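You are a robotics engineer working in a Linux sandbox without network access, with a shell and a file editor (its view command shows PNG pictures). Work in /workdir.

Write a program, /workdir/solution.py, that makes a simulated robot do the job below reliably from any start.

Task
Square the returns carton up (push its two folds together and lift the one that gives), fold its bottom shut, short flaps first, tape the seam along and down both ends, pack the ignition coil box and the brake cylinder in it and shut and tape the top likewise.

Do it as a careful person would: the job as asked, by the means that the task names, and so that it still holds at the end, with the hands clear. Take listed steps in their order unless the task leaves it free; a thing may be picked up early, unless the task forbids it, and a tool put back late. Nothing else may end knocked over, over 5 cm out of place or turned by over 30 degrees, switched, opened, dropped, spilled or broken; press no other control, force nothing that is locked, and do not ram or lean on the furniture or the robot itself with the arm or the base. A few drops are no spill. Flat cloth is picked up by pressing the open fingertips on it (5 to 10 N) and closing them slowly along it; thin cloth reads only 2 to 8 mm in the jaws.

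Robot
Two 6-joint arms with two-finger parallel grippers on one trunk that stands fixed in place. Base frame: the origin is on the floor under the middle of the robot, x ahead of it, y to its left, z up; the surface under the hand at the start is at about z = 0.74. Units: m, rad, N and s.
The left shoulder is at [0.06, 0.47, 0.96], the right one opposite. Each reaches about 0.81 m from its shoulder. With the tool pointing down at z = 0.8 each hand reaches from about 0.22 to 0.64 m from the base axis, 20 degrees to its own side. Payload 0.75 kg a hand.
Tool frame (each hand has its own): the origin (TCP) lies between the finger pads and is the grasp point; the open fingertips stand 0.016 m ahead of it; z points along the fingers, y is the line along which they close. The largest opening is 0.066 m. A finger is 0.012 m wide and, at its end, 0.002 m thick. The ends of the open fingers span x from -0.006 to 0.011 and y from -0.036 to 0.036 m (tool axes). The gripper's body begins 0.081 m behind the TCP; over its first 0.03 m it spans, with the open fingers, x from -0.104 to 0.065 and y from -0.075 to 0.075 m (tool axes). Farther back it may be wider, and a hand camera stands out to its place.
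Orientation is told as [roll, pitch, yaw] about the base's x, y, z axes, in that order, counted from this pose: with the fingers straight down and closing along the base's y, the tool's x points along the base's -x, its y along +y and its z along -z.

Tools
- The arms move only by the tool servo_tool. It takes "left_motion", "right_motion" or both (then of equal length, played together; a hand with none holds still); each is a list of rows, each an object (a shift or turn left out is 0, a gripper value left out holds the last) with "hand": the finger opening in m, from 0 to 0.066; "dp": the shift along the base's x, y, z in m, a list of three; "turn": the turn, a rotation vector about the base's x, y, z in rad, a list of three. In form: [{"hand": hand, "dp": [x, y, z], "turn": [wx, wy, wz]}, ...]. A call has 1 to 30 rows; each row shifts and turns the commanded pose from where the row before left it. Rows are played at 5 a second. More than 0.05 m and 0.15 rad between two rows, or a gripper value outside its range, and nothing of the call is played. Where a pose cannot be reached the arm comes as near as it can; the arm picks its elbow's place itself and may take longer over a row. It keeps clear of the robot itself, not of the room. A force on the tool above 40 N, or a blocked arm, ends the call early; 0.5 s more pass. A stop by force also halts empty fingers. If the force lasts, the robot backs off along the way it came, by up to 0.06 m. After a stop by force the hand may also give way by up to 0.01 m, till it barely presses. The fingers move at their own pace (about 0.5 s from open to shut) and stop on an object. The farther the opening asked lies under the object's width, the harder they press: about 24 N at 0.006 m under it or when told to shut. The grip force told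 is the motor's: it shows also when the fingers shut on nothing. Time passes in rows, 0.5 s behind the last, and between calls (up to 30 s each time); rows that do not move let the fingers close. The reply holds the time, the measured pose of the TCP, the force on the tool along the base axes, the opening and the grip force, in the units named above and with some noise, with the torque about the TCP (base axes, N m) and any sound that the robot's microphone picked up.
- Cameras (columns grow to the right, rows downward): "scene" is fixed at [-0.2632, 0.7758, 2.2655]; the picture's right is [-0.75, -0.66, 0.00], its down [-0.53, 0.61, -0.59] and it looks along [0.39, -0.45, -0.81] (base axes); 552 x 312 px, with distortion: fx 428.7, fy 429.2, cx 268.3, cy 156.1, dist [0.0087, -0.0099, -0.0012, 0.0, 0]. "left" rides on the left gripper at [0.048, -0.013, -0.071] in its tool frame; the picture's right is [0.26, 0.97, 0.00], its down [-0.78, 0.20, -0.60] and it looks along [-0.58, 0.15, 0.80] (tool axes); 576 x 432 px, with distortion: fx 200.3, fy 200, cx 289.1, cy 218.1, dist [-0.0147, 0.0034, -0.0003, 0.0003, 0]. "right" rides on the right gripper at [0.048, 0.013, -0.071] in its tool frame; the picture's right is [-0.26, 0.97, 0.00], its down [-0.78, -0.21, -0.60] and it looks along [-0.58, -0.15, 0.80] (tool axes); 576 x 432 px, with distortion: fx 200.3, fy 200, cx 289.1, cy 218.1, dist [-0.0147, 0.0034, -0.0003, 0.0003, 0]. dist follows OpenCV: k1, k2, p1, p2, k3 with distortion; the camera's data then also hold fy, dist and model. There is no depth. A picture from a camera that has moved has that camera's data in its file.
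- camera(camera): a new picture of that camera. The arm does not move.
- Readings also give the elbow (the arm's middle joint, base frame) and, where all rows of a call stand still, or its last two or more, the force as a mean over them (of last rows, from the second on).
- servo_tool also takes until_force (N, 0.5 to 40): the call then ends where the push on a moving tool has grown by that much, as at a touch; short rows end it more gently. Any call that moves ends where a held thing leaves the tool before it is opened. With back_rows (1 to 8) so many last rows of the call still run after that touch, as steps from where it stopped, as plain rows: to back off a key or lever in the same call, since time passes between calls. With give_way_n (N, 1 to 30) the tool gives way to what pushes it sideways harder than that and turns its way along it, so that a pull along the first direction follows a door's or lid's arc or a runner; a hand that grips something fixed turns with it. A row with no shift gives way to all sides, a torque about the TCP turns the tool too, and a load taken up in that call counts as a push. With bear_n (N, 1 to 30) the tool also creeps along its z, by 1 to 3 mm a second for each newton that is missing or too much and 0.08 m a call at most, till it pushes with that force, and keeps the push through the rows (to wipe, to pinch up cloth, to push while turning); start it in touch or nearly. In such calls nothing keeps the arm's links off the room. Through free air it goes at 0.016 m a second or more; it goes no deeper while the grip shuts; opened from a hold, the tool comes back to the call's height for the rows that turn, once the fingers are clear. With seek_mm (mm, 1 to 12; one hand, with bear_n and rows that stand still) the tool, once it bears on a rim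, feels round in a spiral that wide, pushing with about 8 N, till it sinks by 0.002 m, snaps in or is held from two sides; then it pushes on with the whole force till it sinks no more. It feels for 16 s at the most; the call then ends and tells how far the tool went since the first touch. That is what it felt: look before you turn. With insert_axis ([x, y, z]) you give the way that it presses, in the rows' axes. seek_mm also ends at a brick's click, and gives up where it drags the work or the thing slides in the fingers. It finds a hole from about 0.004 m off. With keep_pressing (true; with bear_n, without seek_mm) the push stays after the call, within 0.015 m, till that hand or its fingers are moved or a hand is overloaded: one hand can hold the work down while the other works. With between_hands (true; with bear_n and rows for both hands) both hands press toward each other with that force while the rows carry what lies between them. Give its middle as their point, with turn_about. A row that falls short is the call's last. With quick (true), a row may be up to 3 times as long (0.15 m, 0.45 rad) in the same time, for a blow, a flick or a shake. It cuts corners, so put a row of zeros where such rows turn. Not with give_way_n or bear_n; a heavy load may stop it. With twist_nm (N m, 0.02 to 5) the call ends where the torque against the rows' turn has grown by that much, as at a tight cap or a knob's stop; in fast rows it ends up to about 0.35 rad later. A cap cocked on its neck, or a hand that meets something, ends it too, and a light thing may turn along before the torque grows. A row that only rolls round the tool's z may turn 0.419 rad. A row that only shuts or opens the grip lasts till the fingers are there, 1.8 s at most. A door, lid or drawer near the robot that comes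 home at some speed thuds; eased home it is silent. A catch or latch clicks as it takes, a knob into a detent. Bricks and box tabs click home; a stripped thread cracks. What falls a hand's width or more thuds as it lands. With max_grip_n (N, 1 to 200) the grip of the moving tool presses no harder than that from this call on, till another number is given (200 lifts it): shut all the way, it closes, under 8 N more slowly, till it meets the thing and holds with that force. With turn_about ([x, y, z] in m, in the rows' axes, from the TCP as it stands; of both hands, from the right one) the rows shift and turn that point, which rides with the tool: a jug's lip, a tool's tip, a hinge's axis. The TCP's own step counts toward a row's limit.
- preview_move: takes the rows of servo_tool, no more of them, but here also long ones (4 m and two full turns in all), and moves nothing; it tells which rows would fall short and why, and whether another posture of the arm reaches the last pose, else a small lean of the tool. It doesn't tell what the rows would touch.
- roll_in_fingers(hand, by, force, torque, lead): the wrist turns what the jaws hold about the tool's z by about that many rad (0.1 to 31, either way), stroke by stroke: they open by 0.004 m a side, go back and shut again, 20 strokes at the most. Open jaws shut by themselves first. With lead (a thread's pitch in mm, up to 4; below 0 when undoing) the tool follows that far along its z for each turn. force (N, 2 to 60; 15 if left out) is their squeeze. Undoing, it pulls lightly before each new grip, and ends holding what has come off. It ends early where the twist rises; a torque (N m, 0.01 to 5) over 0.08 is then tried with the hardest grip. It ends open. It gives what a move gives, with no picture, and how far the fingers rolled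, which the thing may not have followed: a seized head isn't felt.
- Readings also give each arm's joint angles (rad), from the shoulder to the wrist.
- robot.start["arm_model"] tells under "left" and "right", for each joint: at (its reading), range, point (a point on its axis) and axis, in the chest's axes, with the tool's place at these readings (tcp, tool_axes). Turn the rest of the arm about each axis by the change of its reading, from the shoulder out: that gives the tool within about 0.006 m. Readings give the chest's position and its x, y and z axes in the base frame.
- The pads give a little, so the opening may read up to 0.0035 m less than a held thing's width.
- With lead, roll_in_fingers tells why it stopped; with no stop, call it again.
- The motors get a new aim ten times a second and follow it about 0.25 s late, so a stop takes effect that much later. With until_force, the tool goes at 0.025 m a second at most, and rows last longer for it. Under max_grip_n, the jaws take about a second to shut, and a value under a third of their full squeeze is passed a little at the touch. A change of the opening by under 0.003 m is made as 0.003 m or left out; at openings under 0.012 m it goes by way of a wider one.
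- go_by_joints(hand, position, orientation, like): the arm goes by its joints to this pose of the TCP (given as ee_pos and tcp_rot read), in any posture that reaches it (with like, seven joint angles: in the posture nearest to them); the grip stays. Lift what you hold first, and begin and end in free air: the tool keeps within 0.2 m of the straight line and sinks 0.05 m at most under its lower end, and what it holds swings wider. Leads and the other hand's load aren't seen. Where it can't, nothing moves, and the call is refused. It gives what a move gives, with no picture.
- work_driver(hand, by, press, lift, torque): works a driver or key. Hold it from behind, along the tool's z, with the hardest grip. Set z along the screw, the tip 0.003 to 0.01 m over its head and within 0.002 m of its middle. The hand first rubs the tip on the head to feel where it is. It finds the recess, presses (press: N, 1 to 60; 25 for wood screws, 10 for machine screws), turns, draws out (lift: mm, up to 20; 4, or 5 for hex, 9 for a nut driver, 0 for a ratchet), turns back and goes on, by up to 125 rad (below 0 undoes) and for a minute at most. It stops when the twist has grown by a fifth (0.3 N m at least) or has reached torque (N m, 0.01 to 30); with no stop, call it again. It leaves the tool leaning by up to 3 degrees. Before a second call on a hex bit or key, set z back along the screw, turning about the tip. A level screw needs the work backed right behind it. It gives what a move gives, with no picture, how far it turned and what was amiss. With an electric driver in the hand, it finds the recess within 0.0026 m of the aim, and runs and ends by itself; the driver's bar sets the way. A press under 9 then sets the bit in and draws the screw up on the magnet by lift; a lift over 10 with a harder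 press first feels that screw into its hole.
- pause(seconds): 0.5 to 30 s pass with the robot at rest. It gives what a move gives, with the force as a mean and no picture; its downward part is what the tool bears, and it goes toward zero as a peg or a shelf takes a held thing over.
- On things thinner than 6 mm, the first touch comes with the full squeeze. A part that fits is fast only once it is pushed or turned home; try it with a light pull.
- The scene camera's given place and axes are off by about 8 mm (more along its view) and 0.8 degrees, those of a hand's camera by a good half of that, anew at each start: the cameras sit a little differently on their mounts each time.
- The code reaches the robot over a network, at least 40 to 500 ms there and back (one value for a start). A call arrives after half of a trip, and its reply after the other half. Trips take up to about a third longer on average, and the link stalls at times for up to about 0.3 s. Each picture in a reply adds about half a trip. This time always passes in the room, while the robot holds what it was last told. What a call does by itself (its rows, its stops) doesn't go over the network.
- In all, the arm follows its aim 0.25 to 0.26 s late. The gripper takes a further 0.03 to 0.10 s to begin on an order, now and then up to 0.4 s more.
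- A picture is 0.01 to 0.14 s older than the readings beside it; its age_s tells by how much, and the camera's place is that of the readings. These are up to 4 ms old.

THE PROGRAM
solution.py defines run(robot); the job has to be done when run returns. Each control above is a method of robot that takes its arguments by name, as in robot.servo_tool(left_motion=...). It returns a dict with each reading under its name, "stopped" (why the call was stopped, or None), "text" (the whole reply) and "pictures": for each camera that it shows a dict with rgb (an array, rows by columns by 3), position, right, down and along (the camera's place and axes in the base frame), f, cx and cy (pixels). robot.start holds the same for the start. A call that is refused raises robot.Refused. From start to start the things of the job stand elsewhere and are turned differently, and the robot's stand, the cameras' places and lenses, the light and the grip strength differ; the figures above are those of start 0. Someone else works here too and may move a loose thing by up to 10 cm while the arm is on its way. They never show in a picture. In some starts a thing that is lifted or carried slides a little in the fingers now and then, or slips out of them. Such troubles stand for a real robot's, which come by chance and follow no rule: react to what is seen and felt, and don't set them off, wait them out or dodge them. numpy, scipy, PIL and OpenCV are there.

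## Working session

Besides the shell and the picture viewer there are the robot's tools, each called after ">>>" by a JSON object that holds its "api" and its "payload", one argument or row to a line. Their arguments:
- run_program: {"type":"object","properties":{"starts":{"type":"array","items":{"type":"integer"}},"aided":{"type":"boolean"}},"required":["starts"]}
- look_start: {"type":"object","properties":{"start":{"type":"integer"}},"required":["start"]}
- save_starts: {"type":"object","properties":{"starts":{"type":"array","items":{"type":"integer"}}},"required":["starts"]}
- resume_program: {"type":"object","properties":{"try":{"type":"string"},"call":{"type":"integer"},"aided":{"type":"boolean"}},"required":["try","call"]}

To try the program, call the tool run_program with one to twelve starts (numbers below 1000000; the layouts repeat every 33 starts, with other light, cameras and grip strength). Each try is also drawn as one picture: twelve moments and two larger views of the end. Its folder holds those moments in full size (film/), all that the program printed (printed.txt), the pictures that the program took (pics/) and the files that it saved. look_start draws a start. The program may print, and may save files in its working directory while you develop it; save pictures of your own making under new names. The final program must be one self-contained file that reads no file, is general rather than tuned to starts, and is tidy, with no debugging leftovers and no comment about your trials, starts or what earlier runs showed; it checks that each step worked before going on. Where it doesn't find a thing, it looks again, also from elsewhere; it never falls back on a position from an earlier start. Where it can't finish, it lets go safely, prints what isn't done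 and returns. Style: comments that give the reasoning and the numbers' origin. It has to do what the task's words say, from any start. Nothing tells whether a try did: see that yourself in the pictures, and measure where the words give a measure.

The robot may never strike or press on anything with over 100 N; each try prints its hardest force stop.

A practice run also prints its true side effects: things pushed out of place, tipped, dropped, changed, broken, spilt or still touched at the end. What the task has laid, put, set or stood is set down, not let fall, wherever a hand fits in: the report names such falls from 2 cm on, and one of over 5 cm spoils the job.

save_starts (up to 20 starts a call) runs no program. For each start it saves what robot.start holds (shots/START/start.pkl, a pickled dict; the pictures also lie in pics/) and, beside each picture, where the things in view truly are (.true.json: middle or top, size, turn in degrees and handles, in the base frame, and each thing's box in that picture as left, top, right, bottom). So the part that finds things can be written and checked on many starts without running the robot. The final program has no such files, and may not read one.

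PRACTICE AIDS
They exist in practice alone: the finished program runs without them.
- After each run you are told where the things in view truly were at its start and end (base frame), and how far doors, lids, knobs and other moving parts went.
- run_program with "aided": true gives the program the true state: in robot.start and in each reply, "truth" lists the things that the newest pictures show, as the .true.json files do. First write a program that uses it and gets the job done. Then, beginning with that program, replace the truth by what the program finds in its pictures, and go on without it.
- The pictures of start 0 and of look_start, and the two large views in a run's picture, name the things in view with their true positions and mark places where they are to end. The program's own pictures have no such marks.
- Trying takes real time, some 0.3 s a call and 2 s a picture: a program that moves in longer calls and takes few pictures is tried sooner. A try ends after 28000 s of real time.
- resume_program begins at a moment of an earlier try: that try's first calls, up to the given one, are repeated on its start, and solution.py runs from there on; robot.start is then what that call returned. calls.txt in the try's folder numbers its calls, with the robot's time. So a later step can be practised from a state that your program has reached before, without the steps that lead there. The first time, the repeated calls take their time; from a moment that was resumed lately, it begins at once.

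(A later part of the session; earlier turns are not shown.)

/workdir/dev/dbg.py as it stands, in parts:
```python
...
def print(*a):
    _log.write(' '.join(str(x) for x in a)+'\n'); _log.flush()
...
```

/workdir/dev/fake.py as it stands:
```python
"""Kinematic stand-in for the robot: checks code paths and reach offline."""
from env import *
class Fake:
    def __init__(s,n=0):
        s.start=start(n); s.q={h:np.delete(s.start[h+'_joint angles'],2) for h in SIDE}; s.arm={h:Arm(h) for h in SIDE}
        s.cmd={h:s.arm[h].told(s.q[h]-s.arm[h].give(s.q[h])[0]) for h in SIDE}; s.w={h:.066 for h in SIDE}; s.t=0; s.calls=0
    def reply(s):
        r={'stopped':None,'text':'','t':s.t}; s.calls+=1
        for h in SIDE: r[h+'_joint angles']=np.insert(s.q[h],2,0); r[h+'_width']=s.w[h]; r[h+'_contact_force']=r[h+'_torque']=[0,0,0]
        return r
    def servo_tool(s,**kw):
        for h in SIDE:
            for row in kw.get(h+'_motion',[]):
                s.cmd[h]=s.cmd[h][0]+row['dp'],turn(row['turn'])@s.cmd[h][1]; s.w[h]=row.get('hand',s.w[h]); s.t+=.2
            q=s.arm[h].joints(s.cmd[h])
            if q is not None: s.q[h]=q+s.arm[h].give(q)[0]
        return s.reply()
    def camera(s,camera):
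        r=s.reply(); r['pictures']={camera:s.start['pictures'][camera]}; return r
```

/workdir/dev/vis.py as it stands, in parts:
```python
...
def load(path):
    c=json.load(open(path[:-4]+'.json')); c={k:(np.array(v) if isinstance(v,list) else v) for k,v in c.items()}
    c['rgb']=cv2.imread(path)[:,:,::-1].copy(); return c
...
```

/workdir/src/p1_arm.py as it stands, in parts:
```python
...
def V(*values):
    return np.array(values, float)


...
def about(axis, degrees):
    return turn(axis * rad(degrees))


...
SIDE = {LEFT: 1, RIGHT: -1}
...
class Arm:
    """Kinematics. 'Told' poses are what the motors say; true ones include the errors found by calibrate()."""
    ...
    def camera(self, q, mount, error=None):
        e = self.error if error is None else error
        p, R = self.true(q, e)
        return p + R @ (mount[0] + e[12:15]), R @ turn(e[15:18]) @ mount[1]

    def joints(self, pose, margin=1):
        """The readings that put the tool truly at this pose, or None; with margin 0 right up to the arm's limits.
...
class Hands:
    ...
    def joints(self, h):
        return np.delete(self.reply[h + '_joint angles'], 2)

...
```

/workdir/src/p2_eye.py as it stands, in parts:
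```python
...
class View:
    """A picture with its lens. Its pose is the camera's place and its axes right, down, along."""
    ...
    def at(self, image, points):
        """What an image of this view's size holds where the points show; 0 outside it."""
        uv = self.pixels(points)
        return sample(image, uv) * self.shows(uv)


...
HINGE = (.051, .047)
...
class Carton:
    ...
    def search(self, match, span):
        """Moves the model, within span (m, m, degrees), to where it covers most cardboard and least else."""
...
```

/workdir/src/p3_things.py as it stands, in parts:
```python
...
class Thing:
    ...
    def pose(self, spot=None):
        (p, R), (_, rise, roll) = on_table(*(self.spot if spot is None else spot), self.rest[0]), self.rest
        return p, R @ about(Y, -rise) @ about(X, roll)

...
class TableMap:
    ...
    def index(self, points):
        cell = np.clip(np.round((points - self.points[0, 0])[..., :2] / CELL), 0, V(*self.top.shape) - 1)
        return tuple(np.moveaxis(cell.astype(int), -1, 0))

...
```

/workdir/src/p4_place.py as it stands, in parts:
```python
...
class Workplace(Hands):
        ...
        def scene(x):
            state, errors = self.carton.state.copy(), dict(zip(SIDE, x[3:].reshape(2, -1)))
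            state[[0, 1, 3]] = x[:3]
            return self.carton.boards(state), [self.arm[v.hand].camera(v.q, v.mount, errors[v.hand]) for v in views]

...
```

```bash
cd /workdir; cat src/p4_place.py
```

```text
# ---------------------------------------------------------------------------------------------- moving and looking

PARK = {h: (V(.35, .42 * side, 1.09), DOWN) for h, side in SIDE.items()}

# Middles and spans (x, y, yaw) of the table beside the carton, within the arms' reach.
PARTS_AREA, GUN_AREA = (V(.52, .25, 0), (.28, .23, 90)), (V(.48, -.66, 0), (.23, .2, 60))


class Workplace(Hands):
    """Knows what stands around, finds clear ways through it, and takes pictures."""

    def __init__(self, robot):
        super().__init__(robot)
        self.carton, self.table, self.gun_place, self.casts = None, None, None, {}
        self.gun = Thing('tape gun', GUN, GUN_RESTS[0])
        self.coil, self.brake = Thing('ignition coil box', COIL_BOX), Thing('brake cylinder', BRAKE_CYLINDER)
        self.load = {h: np.zeros((0, 4)) for h in SIDE}  # balls that fill what a hand holds, in the tool's axes
        # Boxes by name. Till it is seen, the leaflet is taken to stand as near as leaves room for the flat carton.
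        self.things = leaflet_boxes((.45, -.15, 0), .4)

    def room(self, carton=True):
        boxes = [TABLE_TOP, *DECK, *self.things.values()]
        return stack(boxes + (list(zip(*self.carton.boards())) if carton and self.carton else []))

    def beside(self, thing):
        """The boxes that a hand has to keep clear of when it goes down to this thing."""
        boards = [box for box in zip(*self.carton.boards()) if box[0][2] > TABLE + .02 or not self.carton.standing]
        return [*DECK, *boards, *(box for name, box in self.things.items()
                                  if name != thing.name and not self.in_carton(box[0]))]

    def balls(self, h, q, width=None):
        middles, radii = self.arm[h].balls(q, self.width(h) if width is None else width)
        p, R = self.arm[h].true(q)
        return np.vstack([middles, p + self.load[h][:, :3] @ R.T]), np.r_[radii, self.load[h][:, 3]]

    def gap(self, h, q, width, room):
        middles, radii = self.arm[h].balls(q, width)
        return (box_distance(middles, room).min(1) - radii).min()

    def clearance(self, h, width=None, carton=True):
        """A function that tells how far the arm at joint angles q is from the room and from the other arm."""
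        other = LEFT if h == RIGHT else RIGHT
        room, (others, sizes) = self.room(carton), self.balls(other, self.joints(other))

        def gap(q):
            middles, radii = self.balls(h, q, width)
            apart = (norm(middles[:, None] - others, axis=2) - sizes).min(1) - .01
            return (np.minimum(box_distance(middles, room).min(1), apart) - radii).min()
        return gap

    def travel(self, h, pose, width=None, margin=.025):
        """Goes to the pose by the joints, by way of up to two raised poses if the direct way is not clear."""
        arm, gap = self.arm[h], self.clearance(h, None if width is None else max(width, self.width(h)))
        start, goal = self.q[h], arm.joints(pose)
        if goal is None:
            raise Trouble(f'the {h} hand cannot reach {np.round(pose[0], 2)}')
        ends = [(arm.true(q)[0], gap(q)) for q in (start, goal)]

        def clear(a, b):  # near an end the way may be as tight as the end itself
            return all(gap(q) > min(margin, *(g - .003 + .2 * norm(arm.true(q)[0] - p) for p, g in ends))
                       for q in self.sweep(h, a, b))

        def raised(pose):
            poses = [shifted(backed(pose, back), Z * up + Y * SIDE[h] * out)
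                     for back, up, out in itertools.product((0, .06), (0, .06, .13, .22), (0, .12))]
            return [q for q in map(arm.joints, poses[1:] + [PARK[h]])
                    if q is not None and gap(q) > margin and arm.strain(q, self.burden[h][0][2]) < 1.34]

        ways = [[start, goal]]
        if not clear(start, goal):
            firsts = [start] + [q for q in raised(self.aim[h]) if clear(start, q)]
            lasts = [goal] + [q for q in raised(pose) if clear(q, goal)]
            park = arm.joints(PARK[h])
            ways = [[start, a, *c, b, goal] for a in firsts for b in lasts for c in ([], [park])]
            ways.sort(key=lambda way: norm(np.diff(way, axis=0) * V(2, 2, 2, 1, 1, .5), axis=1).sum())
        for way in ways:
            if all(clear(a, b) for a, b in zip(way[1:-2], way[2:-1])):
                path = [q for a, b in zip(way, way[1:]) if a is not b for q in self.sweep(h, a, b)]
                return self.play({h: [arm.true(q) for q in path + [goal]]},
                                 grip=None if width is None else {h: width}, free=True)
        raise Trouble(f'no clear way for the {h} hand to {np.round(pose[0], 2)}')

    def park(self, *hands):
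        for h in hands:
            if norm(self.aim[h][0] - PARK[h][0]) > .01:
                self.travel(h, PARK[h], 0)

    def let_go(self, h):
        self.holding.discard(h)
        self.load[h], self.nose[h], self.burden[h] = np.zeros((0, 4)), Z * TIP, (0 * Z, 0 * Z)

    def retreat(self):
        """After a mishap: takes the pushes off and draws the hands back and up, as far as they can go."""
        for h in SIDE:
            with contextlib.suppress(Trouble):
                self.to({h: self.pose(h)}, .01, push={h: 0 * Z})
            if self.width(h) < .01:
                self.let_go(h)
        for h in SIDE:
            for back, up in ((0, .12), (0, .06)) if h in self.holding else ((.03, .1), (.07, .04), (.04, 0)):
                with contextlib.suppress(Trouble):
                    self.to({h: shifted(backed(self.aim[h], back), Z * up)}, .015, free=True)
                    break
        for h in [h for h in SIDE if h not in self.holding]:
            with contextlib.suppress(Trouble):
                self.park(h)

    def hiding(self, camera, loads=True):
        """Boxes that hold the parts of the arms that the camera may see."""
        boxes = []
        for h, arm in self.arm.items():
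            q, (p, R), spare = self.joints(h), self.pose(h), .001 if h == camera else .008
            parts = [((0, s * (self.width(h) / 2 + half[1] - .003), z), half) for s in (1, -1) for z, half in (
                (.008, (.011, .005, .01)), (-.01, (.017, .009, .01)), (-.03, (.025, .013, .011)), (-.06, (.03, .016, .02)))]
            parts += [(ball[:3], [.85 * ball[3]] * 3) for ball in self.load[h] if loads]
            if h != camera:
                parts += [((0, 0, -.096), (.024, .077, .017)), ((-.02, 0, -.15), (.085, .035, .075))]
                _, _, elbow, wrist = arm.links(q)
                boxes += [((a + b) / 2, frame(b - a, V(.1, .2, 1)), V(.05, .05, norm(b - a) / 2 + .04))
                          for a, b in ((elbow, wrist), (arm.shoulder, elbow))]
            boxes += [(p + R @ V(*middle), R, V(*half) + spare) for middle, half in parts]
        return boxes

    def picture(self, camera):
        view = View(self.call('camera', camera=camera)['pictures'][camera], self.casts.get(camera))
        view.hidden, self.casts[camera] = self.hiding(camera), view.cast
        if camera in SIDE:
            view.hand, view.q = camera, self.joints(camera)
            p, R = self.arm[camera].told(view.q)
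            view.mount = R.T @ (view.pose[0] - p), R.T @ view.pose[1]
            view.pose = self.arm[camera].camera(view.q, view.mount)
        return view

    def viewpoints(self, h, target, distances, elevations, azimuths=range(0, 360, 30)):
        """Joint angles, clear of everything, that put the target in the half of the picture that the fingers
        leave free: that is 5 degrees off the tool's axis, seen from the camera."""
        gap, out = self.clearance(h, 0), []
        for distance, elevation, azimuth, roll in itertools.product(distances, elevations, azimuths, range(0, 360, 40)):
            R = frame(-heading(azimuth, elevation), heading(azimuth + 90, 0)) @ about(Z, roll) @ about(Y, 5)
            q = self.arm[h].joints((target + distance * heading(azimuth, elevation) - R @ V(.048, 0, -.071), R))
            if q is not None and q[4] > .3 and .6 < q[2] < 2.6 and q[1] > -.8 and abs(q[5]) < 2.7 and abs(q[3]) < 1.8 and gap(q) > .04:
                out.append(q)
        return out

    def look(self, h, target, azimuth, elevation, distance):
        """A picture from about this direction."""
        if h in self.holding:
            raise Trouble(f'the {h} hand is not free')
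        choice = self.viewpoints(h, target, (distance, distance + .08), (elevation - 10, elevation, elevation + 12),
                                 azimuth + V(-50, -25, 0, 25, 50))
        choice = choice or self.viewpoints(h, target, (distance, distance + .15), (35, 50, 65))
        wish = target + distance * heading(azimuth, elevation)

        def cost(q):
            p, R = self.arm[h].true(q)
            return 10 * norm(p + R @ V(.048, 0, -.071) - wish) + .3 * norm(q - self.q[h]) + abs(R[2, 1])

        for q in sorted(choice, key=cost)[:4]:
            with contextlib.suppress(Trouble):
                self.travel(h, self.arm[h].true(q), 0)
                return self.picture(h)
        raise Trouble(f'the {h} hand cannot look at {np.round(target, 2)}')

    def locate(self, thing, views, near, span, **options):
        others = [*DECK, *self.things.values(), *zip(*self.carton.boards())]
        return thing.locate(views, near, span, self.table, others, **options)

    def find(self, h, thing, near, span, distance, **options):
        """Two pictures from above, and more from other sides while those do not show the thing."""
        self.things.pop(thing.name, None)
        views, toward = [], np.degrees(math.atan2(*(self.arm[h].shoulder[:2] - near[:2])[::-1]))
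        for azimuths in ((-45, 45), (-100, 100)):
            views += [self.look(h, thing.box(near)[0], toward + azimuth, 62, distance) for azimuth in azimuths]
            quality = self.locate(thing, views, near, span, **options)
            LOG('  find', thing.name, thing.spot, thing.rest[2], round(quality, 2))
            if quality > .4:
                self.things[thing.name] = thing.box()
                return True
        if quality < .15:  # else it is worth a closer look
            thing.spot = None
        return False

    def see_thing(self, h, thing, areas, **options):
        """Measures it from near by: where it was last seen, else wherever it shows in one of the areas."""
        for area in [None, *areas]:
            if area:
                self.find(h, thing, *area, .42, **options)
            if thing.spot is not None and self.find(h, thing, thing.spot, (.1, .1, 30), .26, **options):
                return
        raise Trouble(f'the {thing.name} is not found')

    def still_there(self, h, thing):
        """A last look from just above it, as someone may have moved it meanwhile."""
        others = [box for name, box in self.things.items() if name != thing.name]
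        view = self.picture(h)
        gains = Match([view], thing.colours, 2, others).covered(placed(thing.pose(), thing.solids))
        quality = gains.sum() / (abs(gains).sum() + 50)
        LOG('  still there', thing.name, round(quality, 2), round(abs(gains).sum()))
        if quality < .3 and abs(gains).sum() > 100:
            raise Trouble(f'the {thing.name} has been moved')

    def find_flat_carton(self, lean):
        """Looks from above in three ways, with the arms out of the fixed camera's way."""
        self.park(*SIDE)
        views = [self.picture('scene'), self.picture(LEFT)]
        for place, pitch in ((V(.3, -.17, 1.13), 0), (V(.33, -.2, 1.13), -22)):
            self.travel(RIGHT, (place, about(X, lean) @ about(Y, pitch) @ DOWN))
            views.append(self.picture(RIGHT))
        self.carton = Carton(.38, -.2, 0)
        self.carton.search(Match(views, [cardboard], 4, DECK), (.2, .25, 40))

    def calibrate(self):
        """Finds each arm's errors from ten pictures of the flat carton, taken in postures as unlike as can be.
        That brings the hands from 2 to 6 degrees off to within about 2 mm. Gives the pictures."""
        views = []
        for h in (RIGHT, LEFT):
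            choice = np.array(self.viewpoints(h, self.carton.pose()[0], (.27, .35, .46), (48, 62, 78)))
            choice, weights = choice[[self.arm[h].true(q)[0][2] > .9 for q in choice]], V(1.5, 1.5, 1.5, 1.5, 1.5, .7)
            chosen = [choice[norm(choice - self.q[h], axis=1).argmin()]]
            while len(chosen) < 10:
                chosen.append(choice[norm((choice[:, None] - chosen) * weights, axis=2).min(1).argmax()])
            while chosen:
                q = chosen.pop(int(np.argmin(norm(chosen - self.q[h], axis=1))))
                self.travel(h, self.arm[h].true(q))
                views.append(self.picture(h))
            self.park(h)

        def scene(x):
            state, errors = self.carton.state.copy(), dict(zip(SIDE, x[3:].reshape(2, -1)))
            state[[0, 1, 3]] = x[:3]
            return self.carton.boards(state), [self.arm[v.hand].camera(v.q, v.mount, errors[v.hand]) for v in views]

        x, hits = track(views, scene, np.r_[self.carton.state[[0, 1, 3]], np.zeros(36)],
                           np.r_[.03, .03, 6, Arm.SPREAD, Arm.SPREAD], (36, 28, 20, 14, 8, 5, 3, 3))
        LOG('calib', [(int(h.sum()), len(h)) for h in hits], x[:3], *np.round(x[3:].reshape(2, -1) * 1000).astype(int))
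        if sum(h.sum() < .5 * len(h) for h in hits) > 1:
            raise Trouble('the flat carton is not found')
        self.carton.state[[0, 1, 3]] = x[:3]
        for h, error in zip(SIDE, x[3:].reshape(2, -1)):
            self.arm[h].error = error
            self.aim[h] = self.arm[h].true(self.q[h])
        for view in views:
            view.pose = self.arm[view.hand].camera(view.q, view.mount)
        return views

    def survey(self, views):
        """Maps the table, and finds the leaflet and where things lie that the hands must keep clear of."""
        views = views + [self.look(h, V(x, y, TABLE), azimuth, 58, .42) for h, x, y, azimuth in (
            (LEFT, .35, .25, 110), (LEFT, .5, .3, 200), (LEFT, .65, .2, 160), (RIGHT, .55, -.35, 215),
            (RIGHT, .45, -.65, 90), (RIGHT, .6, -.65, 170))]
        self.things = leaflet_boxes(TableMap(views).leaflet())
        self.table = TableMap(views, self.things.values())
        for h, thing, area in ((RIGHT, self.gun, GUN_AREA), (LEFT, self.coil, PARTS_AREA), (LEFT, self.brake, PARTS_AREA)):
            quality = self.locate(thing, views, *area)
            LOG('  survey', thing.name, thing.spot, round(quality, 2))
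            if quality < .4 and not self.find(h, thing, *area, .42):
                raise Trouble(f'the {thing.name} is not found')
            self.things[thing.name] = thing.box()
        self.park(*SIDE)
```

```bash
cd /workdir/dev; python3 -c "
import cv2,numpy as np
d='../runs/104_start37/'
im=np.vstack([np.hstack([cv2.imread(d+'fit%s_%d.jpg'%(n,i))[:300] for i in (0,1)]) for n in ('658','699')])
cv2.imwrite('../view/a.png',im)"
```

```text
(no output)
```

View /workdir/view/a.png

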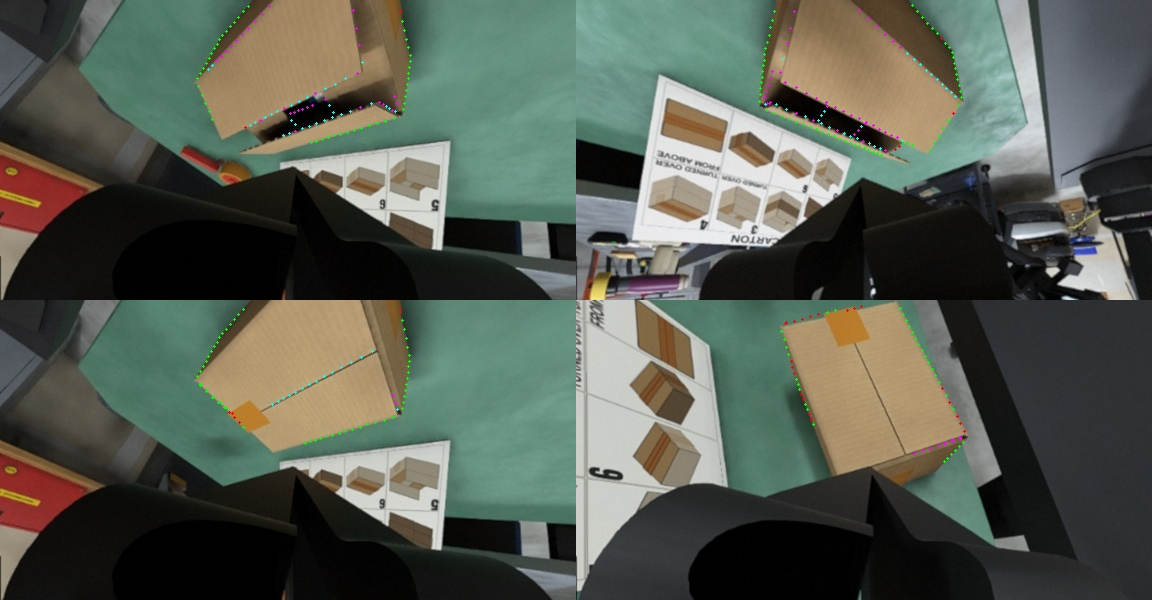

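```bash
cd /workdir/dev; cat env.py | head -50; cat rec.py; ls ../runs/104_start37/pics | sed -n '1,3p;100,104p'; cat ../runs/104_start37/pics/$(ls ../runs/104_start37/pics | grep json | sed -n 50p) | cut -c1-600; sed -n '655,659p' ../runs/104_start37/calls.txt | cut -c1-200
```

```text
import pickle, json, glob, time, sys
for f in sorted(glob.glob('/workdir/src/p[0-9]*.py')): exec(compile(open(f).read(),f,'exec'))
np.set_printoptions(suppress=True,precision=4,linewidth=200)
LAST=[]
import os
def LOG(*a):
    if not os.environ.get('Q'): print(*a)
def SAVE(n,im): cv2.imwrite('/workdir/view/%s.png'%n,im)
def TRACE(*a): LAST[:]=a
def drawn(i=0,scale=1):
    views,(boxes,poses),points,edges,miss=LAST; view=views[i]
    im=cv2.resize(view.rgb[:,:,::-1],None,fx=scale,fy=scale,interpolation=cv2.INTER_CUBIC)
    k,n,uv,w,free=edges[i]; m=view.pixels(located(boxes,points,k),poses[i])
    for j in range(len(k)):
        cv2.circle(im,tuple(int(round(t)) for t in (m[j]+.5)*scale-.5),1,((0,255,0) if free[j] else (255,255,0)) if w[j]>0 and abs(miss[i][j])<1.5 else (0,0,255) if free[j] else (255,0,255),-1)
    return im
def sheet(ims,cols,name='a',size=None):
    ims=[cv2.resize(i,size or ims[0].shape[1::-1],interpolation=cv2.INTER_AREA) for i in ims]
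    while len(ims)%cols: ims.append(np.zeros_like(ims[0]))
    cv2.imwrite('/workdir/view/%s.png'%name,np.vstack([np.hstack(ims[i:i+cols]) for i in range(0,len(ims),cols)]))
def start(n): return pickle.load(open('/workdir/shots/%d/start.pkl'%n,'rb'))
def truth(n):
    T={}
    for c in ('scene','left','right'):
        for t in json.load(open('/workdir/shots/%d/pics/000_%s.true.json'%(n,c)))['things']: T[t['name'].replace('returns carton ','')]=t
    return T
def loadview(f):
    d=pickle.load(open(f,'rb')); p,R=d['pose']
    if d['rgb'].ndim<3: d['rgb']=cv2.imdecode(d['rgb'],1)
    v=View(dict(rgb=d['rgb'],position=p,right=R[:,0],down=R[:,1],along=R[:,2],f=d['focus'][0],fy=d['focus'][1],cx=d['centre'][0],cy=d['centre'][1],dist=d['distortion']),d.get('cast')); v.__dict__.update(d); return v
def views(run,st=0): return [loadview(f) for f in sorted(glob.glob('/workdir/runs/%03d_start%d/view*.pkl'%(run,st)))]
def ortho(v,c,z,span=(.36,.2),res=.0005,yaw=0):
    R=about(Z,yaw); xs=np.arange(-span[0]/2,span[0]/2,res); ys=np.arange(span[1]/2,-span[1]/2,-res)
    P=np.stack(np.meshgrid(xs,ys),-1); P=np.concatenate([P,0*P[...,:1]],-1)@R.T+V(c[0],c[1],z); uv=np.float32(v.pixels(P))
    return cv2.remap(v.rgb[:,:,::-1].copy(),uv[...,0],uv[...,1],cv2.INTER_CUBIC)
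def ld(run,st,n):
    v=loadview('/workdir/runs/%03d_start%d/view%03d.pkl'%(run,st,n))
    if run<89: v.hidden=v.hidden[3:]
    return v
def lst(run,st,by):
    fs=sorted(glob.glob('/workdir/runs/%03d_start%d/view*.pkl'%(run,st)),key=lambda f:int(f.split('view')[-1][:-4]))
    return [int(f.split('view')[-1][:-4]) for f in fs if by in pickle.load(open(f,'rb'))['by']]
def cart(v): c=Carton(0,0,0); c.standing,c.state=v.carton[0],v.carton[1].copy(); return c
"""rebuilds a Job from a mark, on the kinematic stand-in"""
from fake import *
def job(run,st,n):
    d=pickle.load(open(glob.glob('/workdir/runs/%03d_start%d/mark_*_%d.pkl'%(run,st,n))[0],'rb'))
    f=Fake(0); f.q=dict(d['q']); f.cmd=dict(d['sent']); f.start=dict(f.reply(),pictures=f.start['pictures']); s=Job(f)
    for h,e in d.pop('arm').items(): s.arm[h].error=e
    c=d.pop('carton')
    for k,v in d.pop('spots',{}).items(): getattr(s,k).spot=v
    if c: s.carton=Carton(0,0,0); s.carton.__dict__.update(c)
    cells=d.pop('cells',None)
    if cells is not None: s.table=TableMap.__new__(TableMap); s.table.cells,s.table.top=cells[0],cells[1]>0; s.table.points=V(.1,-1.05,TABLE)+.005*np.stack([*np.indices((180,330)),np.zeros((180,330))],-1)
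    s.__dict__.update(d); s.touch=lambda *a,**k:None; s.still_there=lambda *a,**k:None; s.model=s.tell=s.guntell=lambda *a:None
    return s
def Jf(arm,q):
    p,R=arm.told(q); J=np.zeros((6,6))
    for i in range(6):
        p2,R2=arm.told(q+1e-5*np.eye(6)[i]); J[:,i]=np.r_[p2-p,turn_between(R,R2)]/1e-5
    return np.linalg.inv(J.T)[:3]
if __name__=='__main__':
    s=job(98,5,440); p,R=s.carton.pose(); part=s.brake; part.spot=V(.6592,.2402,-1.25)
    plan=s.plan(part,[(0,V(*(p+R@V(x,-.04,0))[:2],s.carton.state[3])) for x in (-.013,.013)])
    s.width=lambda h:.031; pl=s.play
    def play(paths,*a,**k):
        if LEFT in s.holding and sys._getframe(1).f_code.co_name=='travel':
            arm=s.arm[LEFT]; q0=s.q[LEFT]
            for i,ps in enumerate(paths[LEFT]):
                q=arm.joints(ps); tau=np.sign(q-q0)*arm.give(q)[1]*arm.STIFFNESS
                print(i+1,np.round(ps[0],3),np.round(q,2),np.round(q-q0,2),'%.3f'%arm.spare(ps),np.round(norm(Jf(arm,q)@tau)),np.round(norm(Jf(arm,q)@(q-q0)*5),1)); q0=q
        return pl(paths,*a,**k)
    s.play=play; s.move_part(part,*plan)
000_left.json
000_left.png
000_right.json
234_right.png
239_left.json
239_left.png
241_right.json
241_right.png
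{"position": [0.1781, -0.2623, 1.1116], "right": [-0.7329, 0.6786, 0.0473], "down": [0.2175, 0.1679, 0.9615], "along": [0.6446, 0.7151, -0.2706], "f": 200.3, "cx": 289.1, "cy": 218.1, "fy": 200.0, "dist": [-0.0147, 0.0034, -0.0003, 0.0003, 0], "model": "radial", "age_s": 0.056}
655 1533.3 s servo_tool
656 1533.5 s camera
657 1536.9 s servo_tool
658 1537.1 s camera
659 1542.1 s servo_tool
```

```bash
cd /workdir/dev; cat >> env.py <<'E'
def pic(d,n,errors):
    """the view of call n of run folder d, with the calibrated pose"""
    f=glob.glob('%s/pics/%03d_*.json'%(d,n))[0]; h=f.split('_')[-1][:-5]; j=json.load(open(f)); j['rgb']=cv2.imread(f[:-4]+'png')[:,:,::-1].copy(); v=View(j); v.hand=h
    s=SIDE[h]; M=np.column_stack([V(.26*s,.97,0),V(-.78,.205*s,-.6),V(-.58,.15*s,.8)]); U,_,W=np.linalg.svd(M); M=U@W; m=V(.048,-.013*s,-.071)
    R=v.pose[1]@M.T; a=Arm(h); q=a.joints((v.pose[0]-R@m,R),0); a.error=errors[h]; v.pose=a.camera(q,(m,M)); return v
E
cat > gap.py <<'E'
from env import *
import re
out=[]
for r in sys.argv[1:]:
  for d in sorted(glob.glob('/workdir/runs/%03d_start*'%int(r))):
    L=open(d+'/log.txt').read().split('\n'); cams=[int(l.split()[0]) for l in open(d+'/calls.txt') if 'camera' in l]
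    for i,l in enumerate(L):
        m=re.match(r'- lay_strip #(\d+)',l)
        if not m: continue
        n=int(m[1]); mk=pickle.load(open('%s/mark_lay_strip_%d.pkl'%(d,n),'rb'))
        ml=next((x for x in L[i+1:i+5] if 'model' in x),None)
        if not ml: continue
        g=re.search(r'c\((\d+),(-?\d+),(\d+)\) y(\S+).*\[(.*)\]',ml); p=V(*map(float,g.groups()[:3]))/1000; R=about(Z,float(g[4])); est=[int(x) for x in g[5].split()][4::2]
        t=ml.split('true')[1].split(' b:')[1].split(' t:')[int(p[2]<.83)]; t=min([int(x) for x in re.findall(r'[fb](\d+)',t)] or [-1])
        res=[]
        for k in [c for c in cams if c>n][:2]:
            v=pic(d,k,mk['arm'])
            pts=p+Z*HINGE[0]+V(*itertools.product((-.05,0,.05),np.linspace(-.04,.04,9),[0])).reshape(3,9,3)@R.T
            pts[1]+=Z*.05; pts[::2]+=Z*.025
            li=v.at(v.light,pts); res.append(np.median(li[::2].min(0)-li[1]))
        out.append((t,est,np.round(res,2),d[-11:],n))
for o in sorted(out,key=lambda o:(o[0]>70,max(o[2]))): print(*o)
E
python3 gap.py 104 101 > /tmp/gap.txt; awk '$1<70' /tmp/gap.txt | head -8; echo; awk '$1>=70' /tmp/gap.txt | tail -8; wc -l /tmp/gap.txt
```

```text
0 /tmp/gap.txtTraceback (most recent call last):
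  File "/workdir/dev/gap.py", line 17, in <module>
    v=pic(d,k,mk['arm'])
  File "/workdir/dev/env.py", line 46, in pic
    f=glob.glob('%s/pics/%03d_*.json'%(d,n))[0]; h=f.split('_')[-1][:-5]; j=json.load(open(f)); j['rgb']=cv2.imread(f[:-4]+'png')[:,:,::-1].copy(); v=View(j); v.hand=h
      ~~~~~~~~~~~~~~~~~~~~~~~~~~~~~~~~~~~~~~^^^
IndexError: list index out of range
```

```bash
cd /workdir/dev; ls ../runs/104_start37/pics | grep png | tr '\n' ' ' | cut -c1-1500; grep -c camera ../runs/104_start37/calls.txt; ls ../runs/104_start37/pics | grep -c png
```

```text
000_left.png 000_right.png 000_scene.png 004_scene.png 005_left.png 007_right.png 010_right.png 012_right.png 015_right.png 017_right.png 020_right.png 023_right.png 025_right.png 028_right.png 030_right.png 033_right.png 035_right.png 039_left.png 042_left.png 044_left.png 047_left.png 049_left.png 053_left.png 056_left.png 058_left.png 061_left.png 063_left.png 068_left.png 070_left.png 073_left.png 075_right.png 078_right.png 080_right.png 085_left.png 088_left.png 091_left.png 094_left.png 098_left.png 127_left.png 129_left.png 133_left.png 135_right.png 152_left.png 154_right.png 172_left.png 175_right.png 203_left.png 205_right.png 232_left.png 234_right.png 239_left.png 241_right.png 258_left.png 261_right.png 265_left.png 267_right.png 287_left.png 289_right.png 312_left.png 314_right.png 318_left.png 320_right.png 338_left.png 340_right.png 345_left.png 347_right.png 351_right.png 354_right.png 357_right.png 370_right.png 372_left.png 389_left.png 391_left.png 394_right.png 396_left.png 439_right.png 441_right.png 445_left.png 447_right.png 451_left.png 454_right.png 457_left.png 460_right.png 465_left.png 469_right.png 472_left.png 474_right.png 492_left.png 495_right.png 502_left.png 504_right.png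 519_left.png 522_right.png 526_left.png 528_right.png 532_right.png 534_left.png 536_left.png 538_left.png 542_left.png 569_left.png 571_right.png 575_right.png 577_left.png 580_left.png 582_right.png 586_right.png 589_left.png 591_left.png 593_left.png 597_left.png 626_l
157
160
```

```bash
cd /workdir/dev; python3 - <<'E'
s=open('env.py').read()
s=s.replace("f=glob.glob('%s/pics/%03d_*.json'%(d,n))[0];","cams=[int(l.split()[0]) for l in open(d+'/calls.txt') if 'camera' in l]; f=sorted(glob.glob(d+'/pics/*t.json')+glob.glob(d+'/pics/*scene.json'),key=lambda f:int(f.split('/')[-1].split('_')[0]))[3+cams.index(n)];")
open('env.py','w').write(s)
E
python3 gap.py 104 101 > /tmp/gap.txt; awk '$1<70' /tmp/gap.txt | head -8; echo; awk '$1>=70' /tmp/gap.txt | tail -8; wc -l /tmp/gap.txt
```

```text
53 [53, 52] [1.42 1.59] 101_start55 303
53 [53, 53] [1.62 1.79] 101_start28 521
53 [53, 53] [1.85 1.75] 104_start34 625
54 [53, 53] [1.92 1.39] 104_start36 324
53 [53, 53] [2.24 2.05] 104_start29 798
54 [53, 53] [1.31 2.32] 104_start27 622
53 [53, 52] [2.18 2.32] 104_start35 302
54 [53, 53] [1.92 2.33] 104_start35 687

79 [79, 88] [0.02 0.04] 104_start29 403
91 [90, 86] [ 0.04 -0.05] 101_start28 562
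90 [91, 88] [0.02 0.05] 101_start29 415
90 [85, 88] [0.02 0.05] 101_start59 471
90 [86, 91] [0.02 0.06] 101_start54 341
90 [87, 90] [0.02 0.06] 101_start54 405
90 [86, 88] [0.02 0.06] 101_start59 494
90 [90, 89] [0.02 0.07] 101_start54 377
103 /tmp/gap.txt
```

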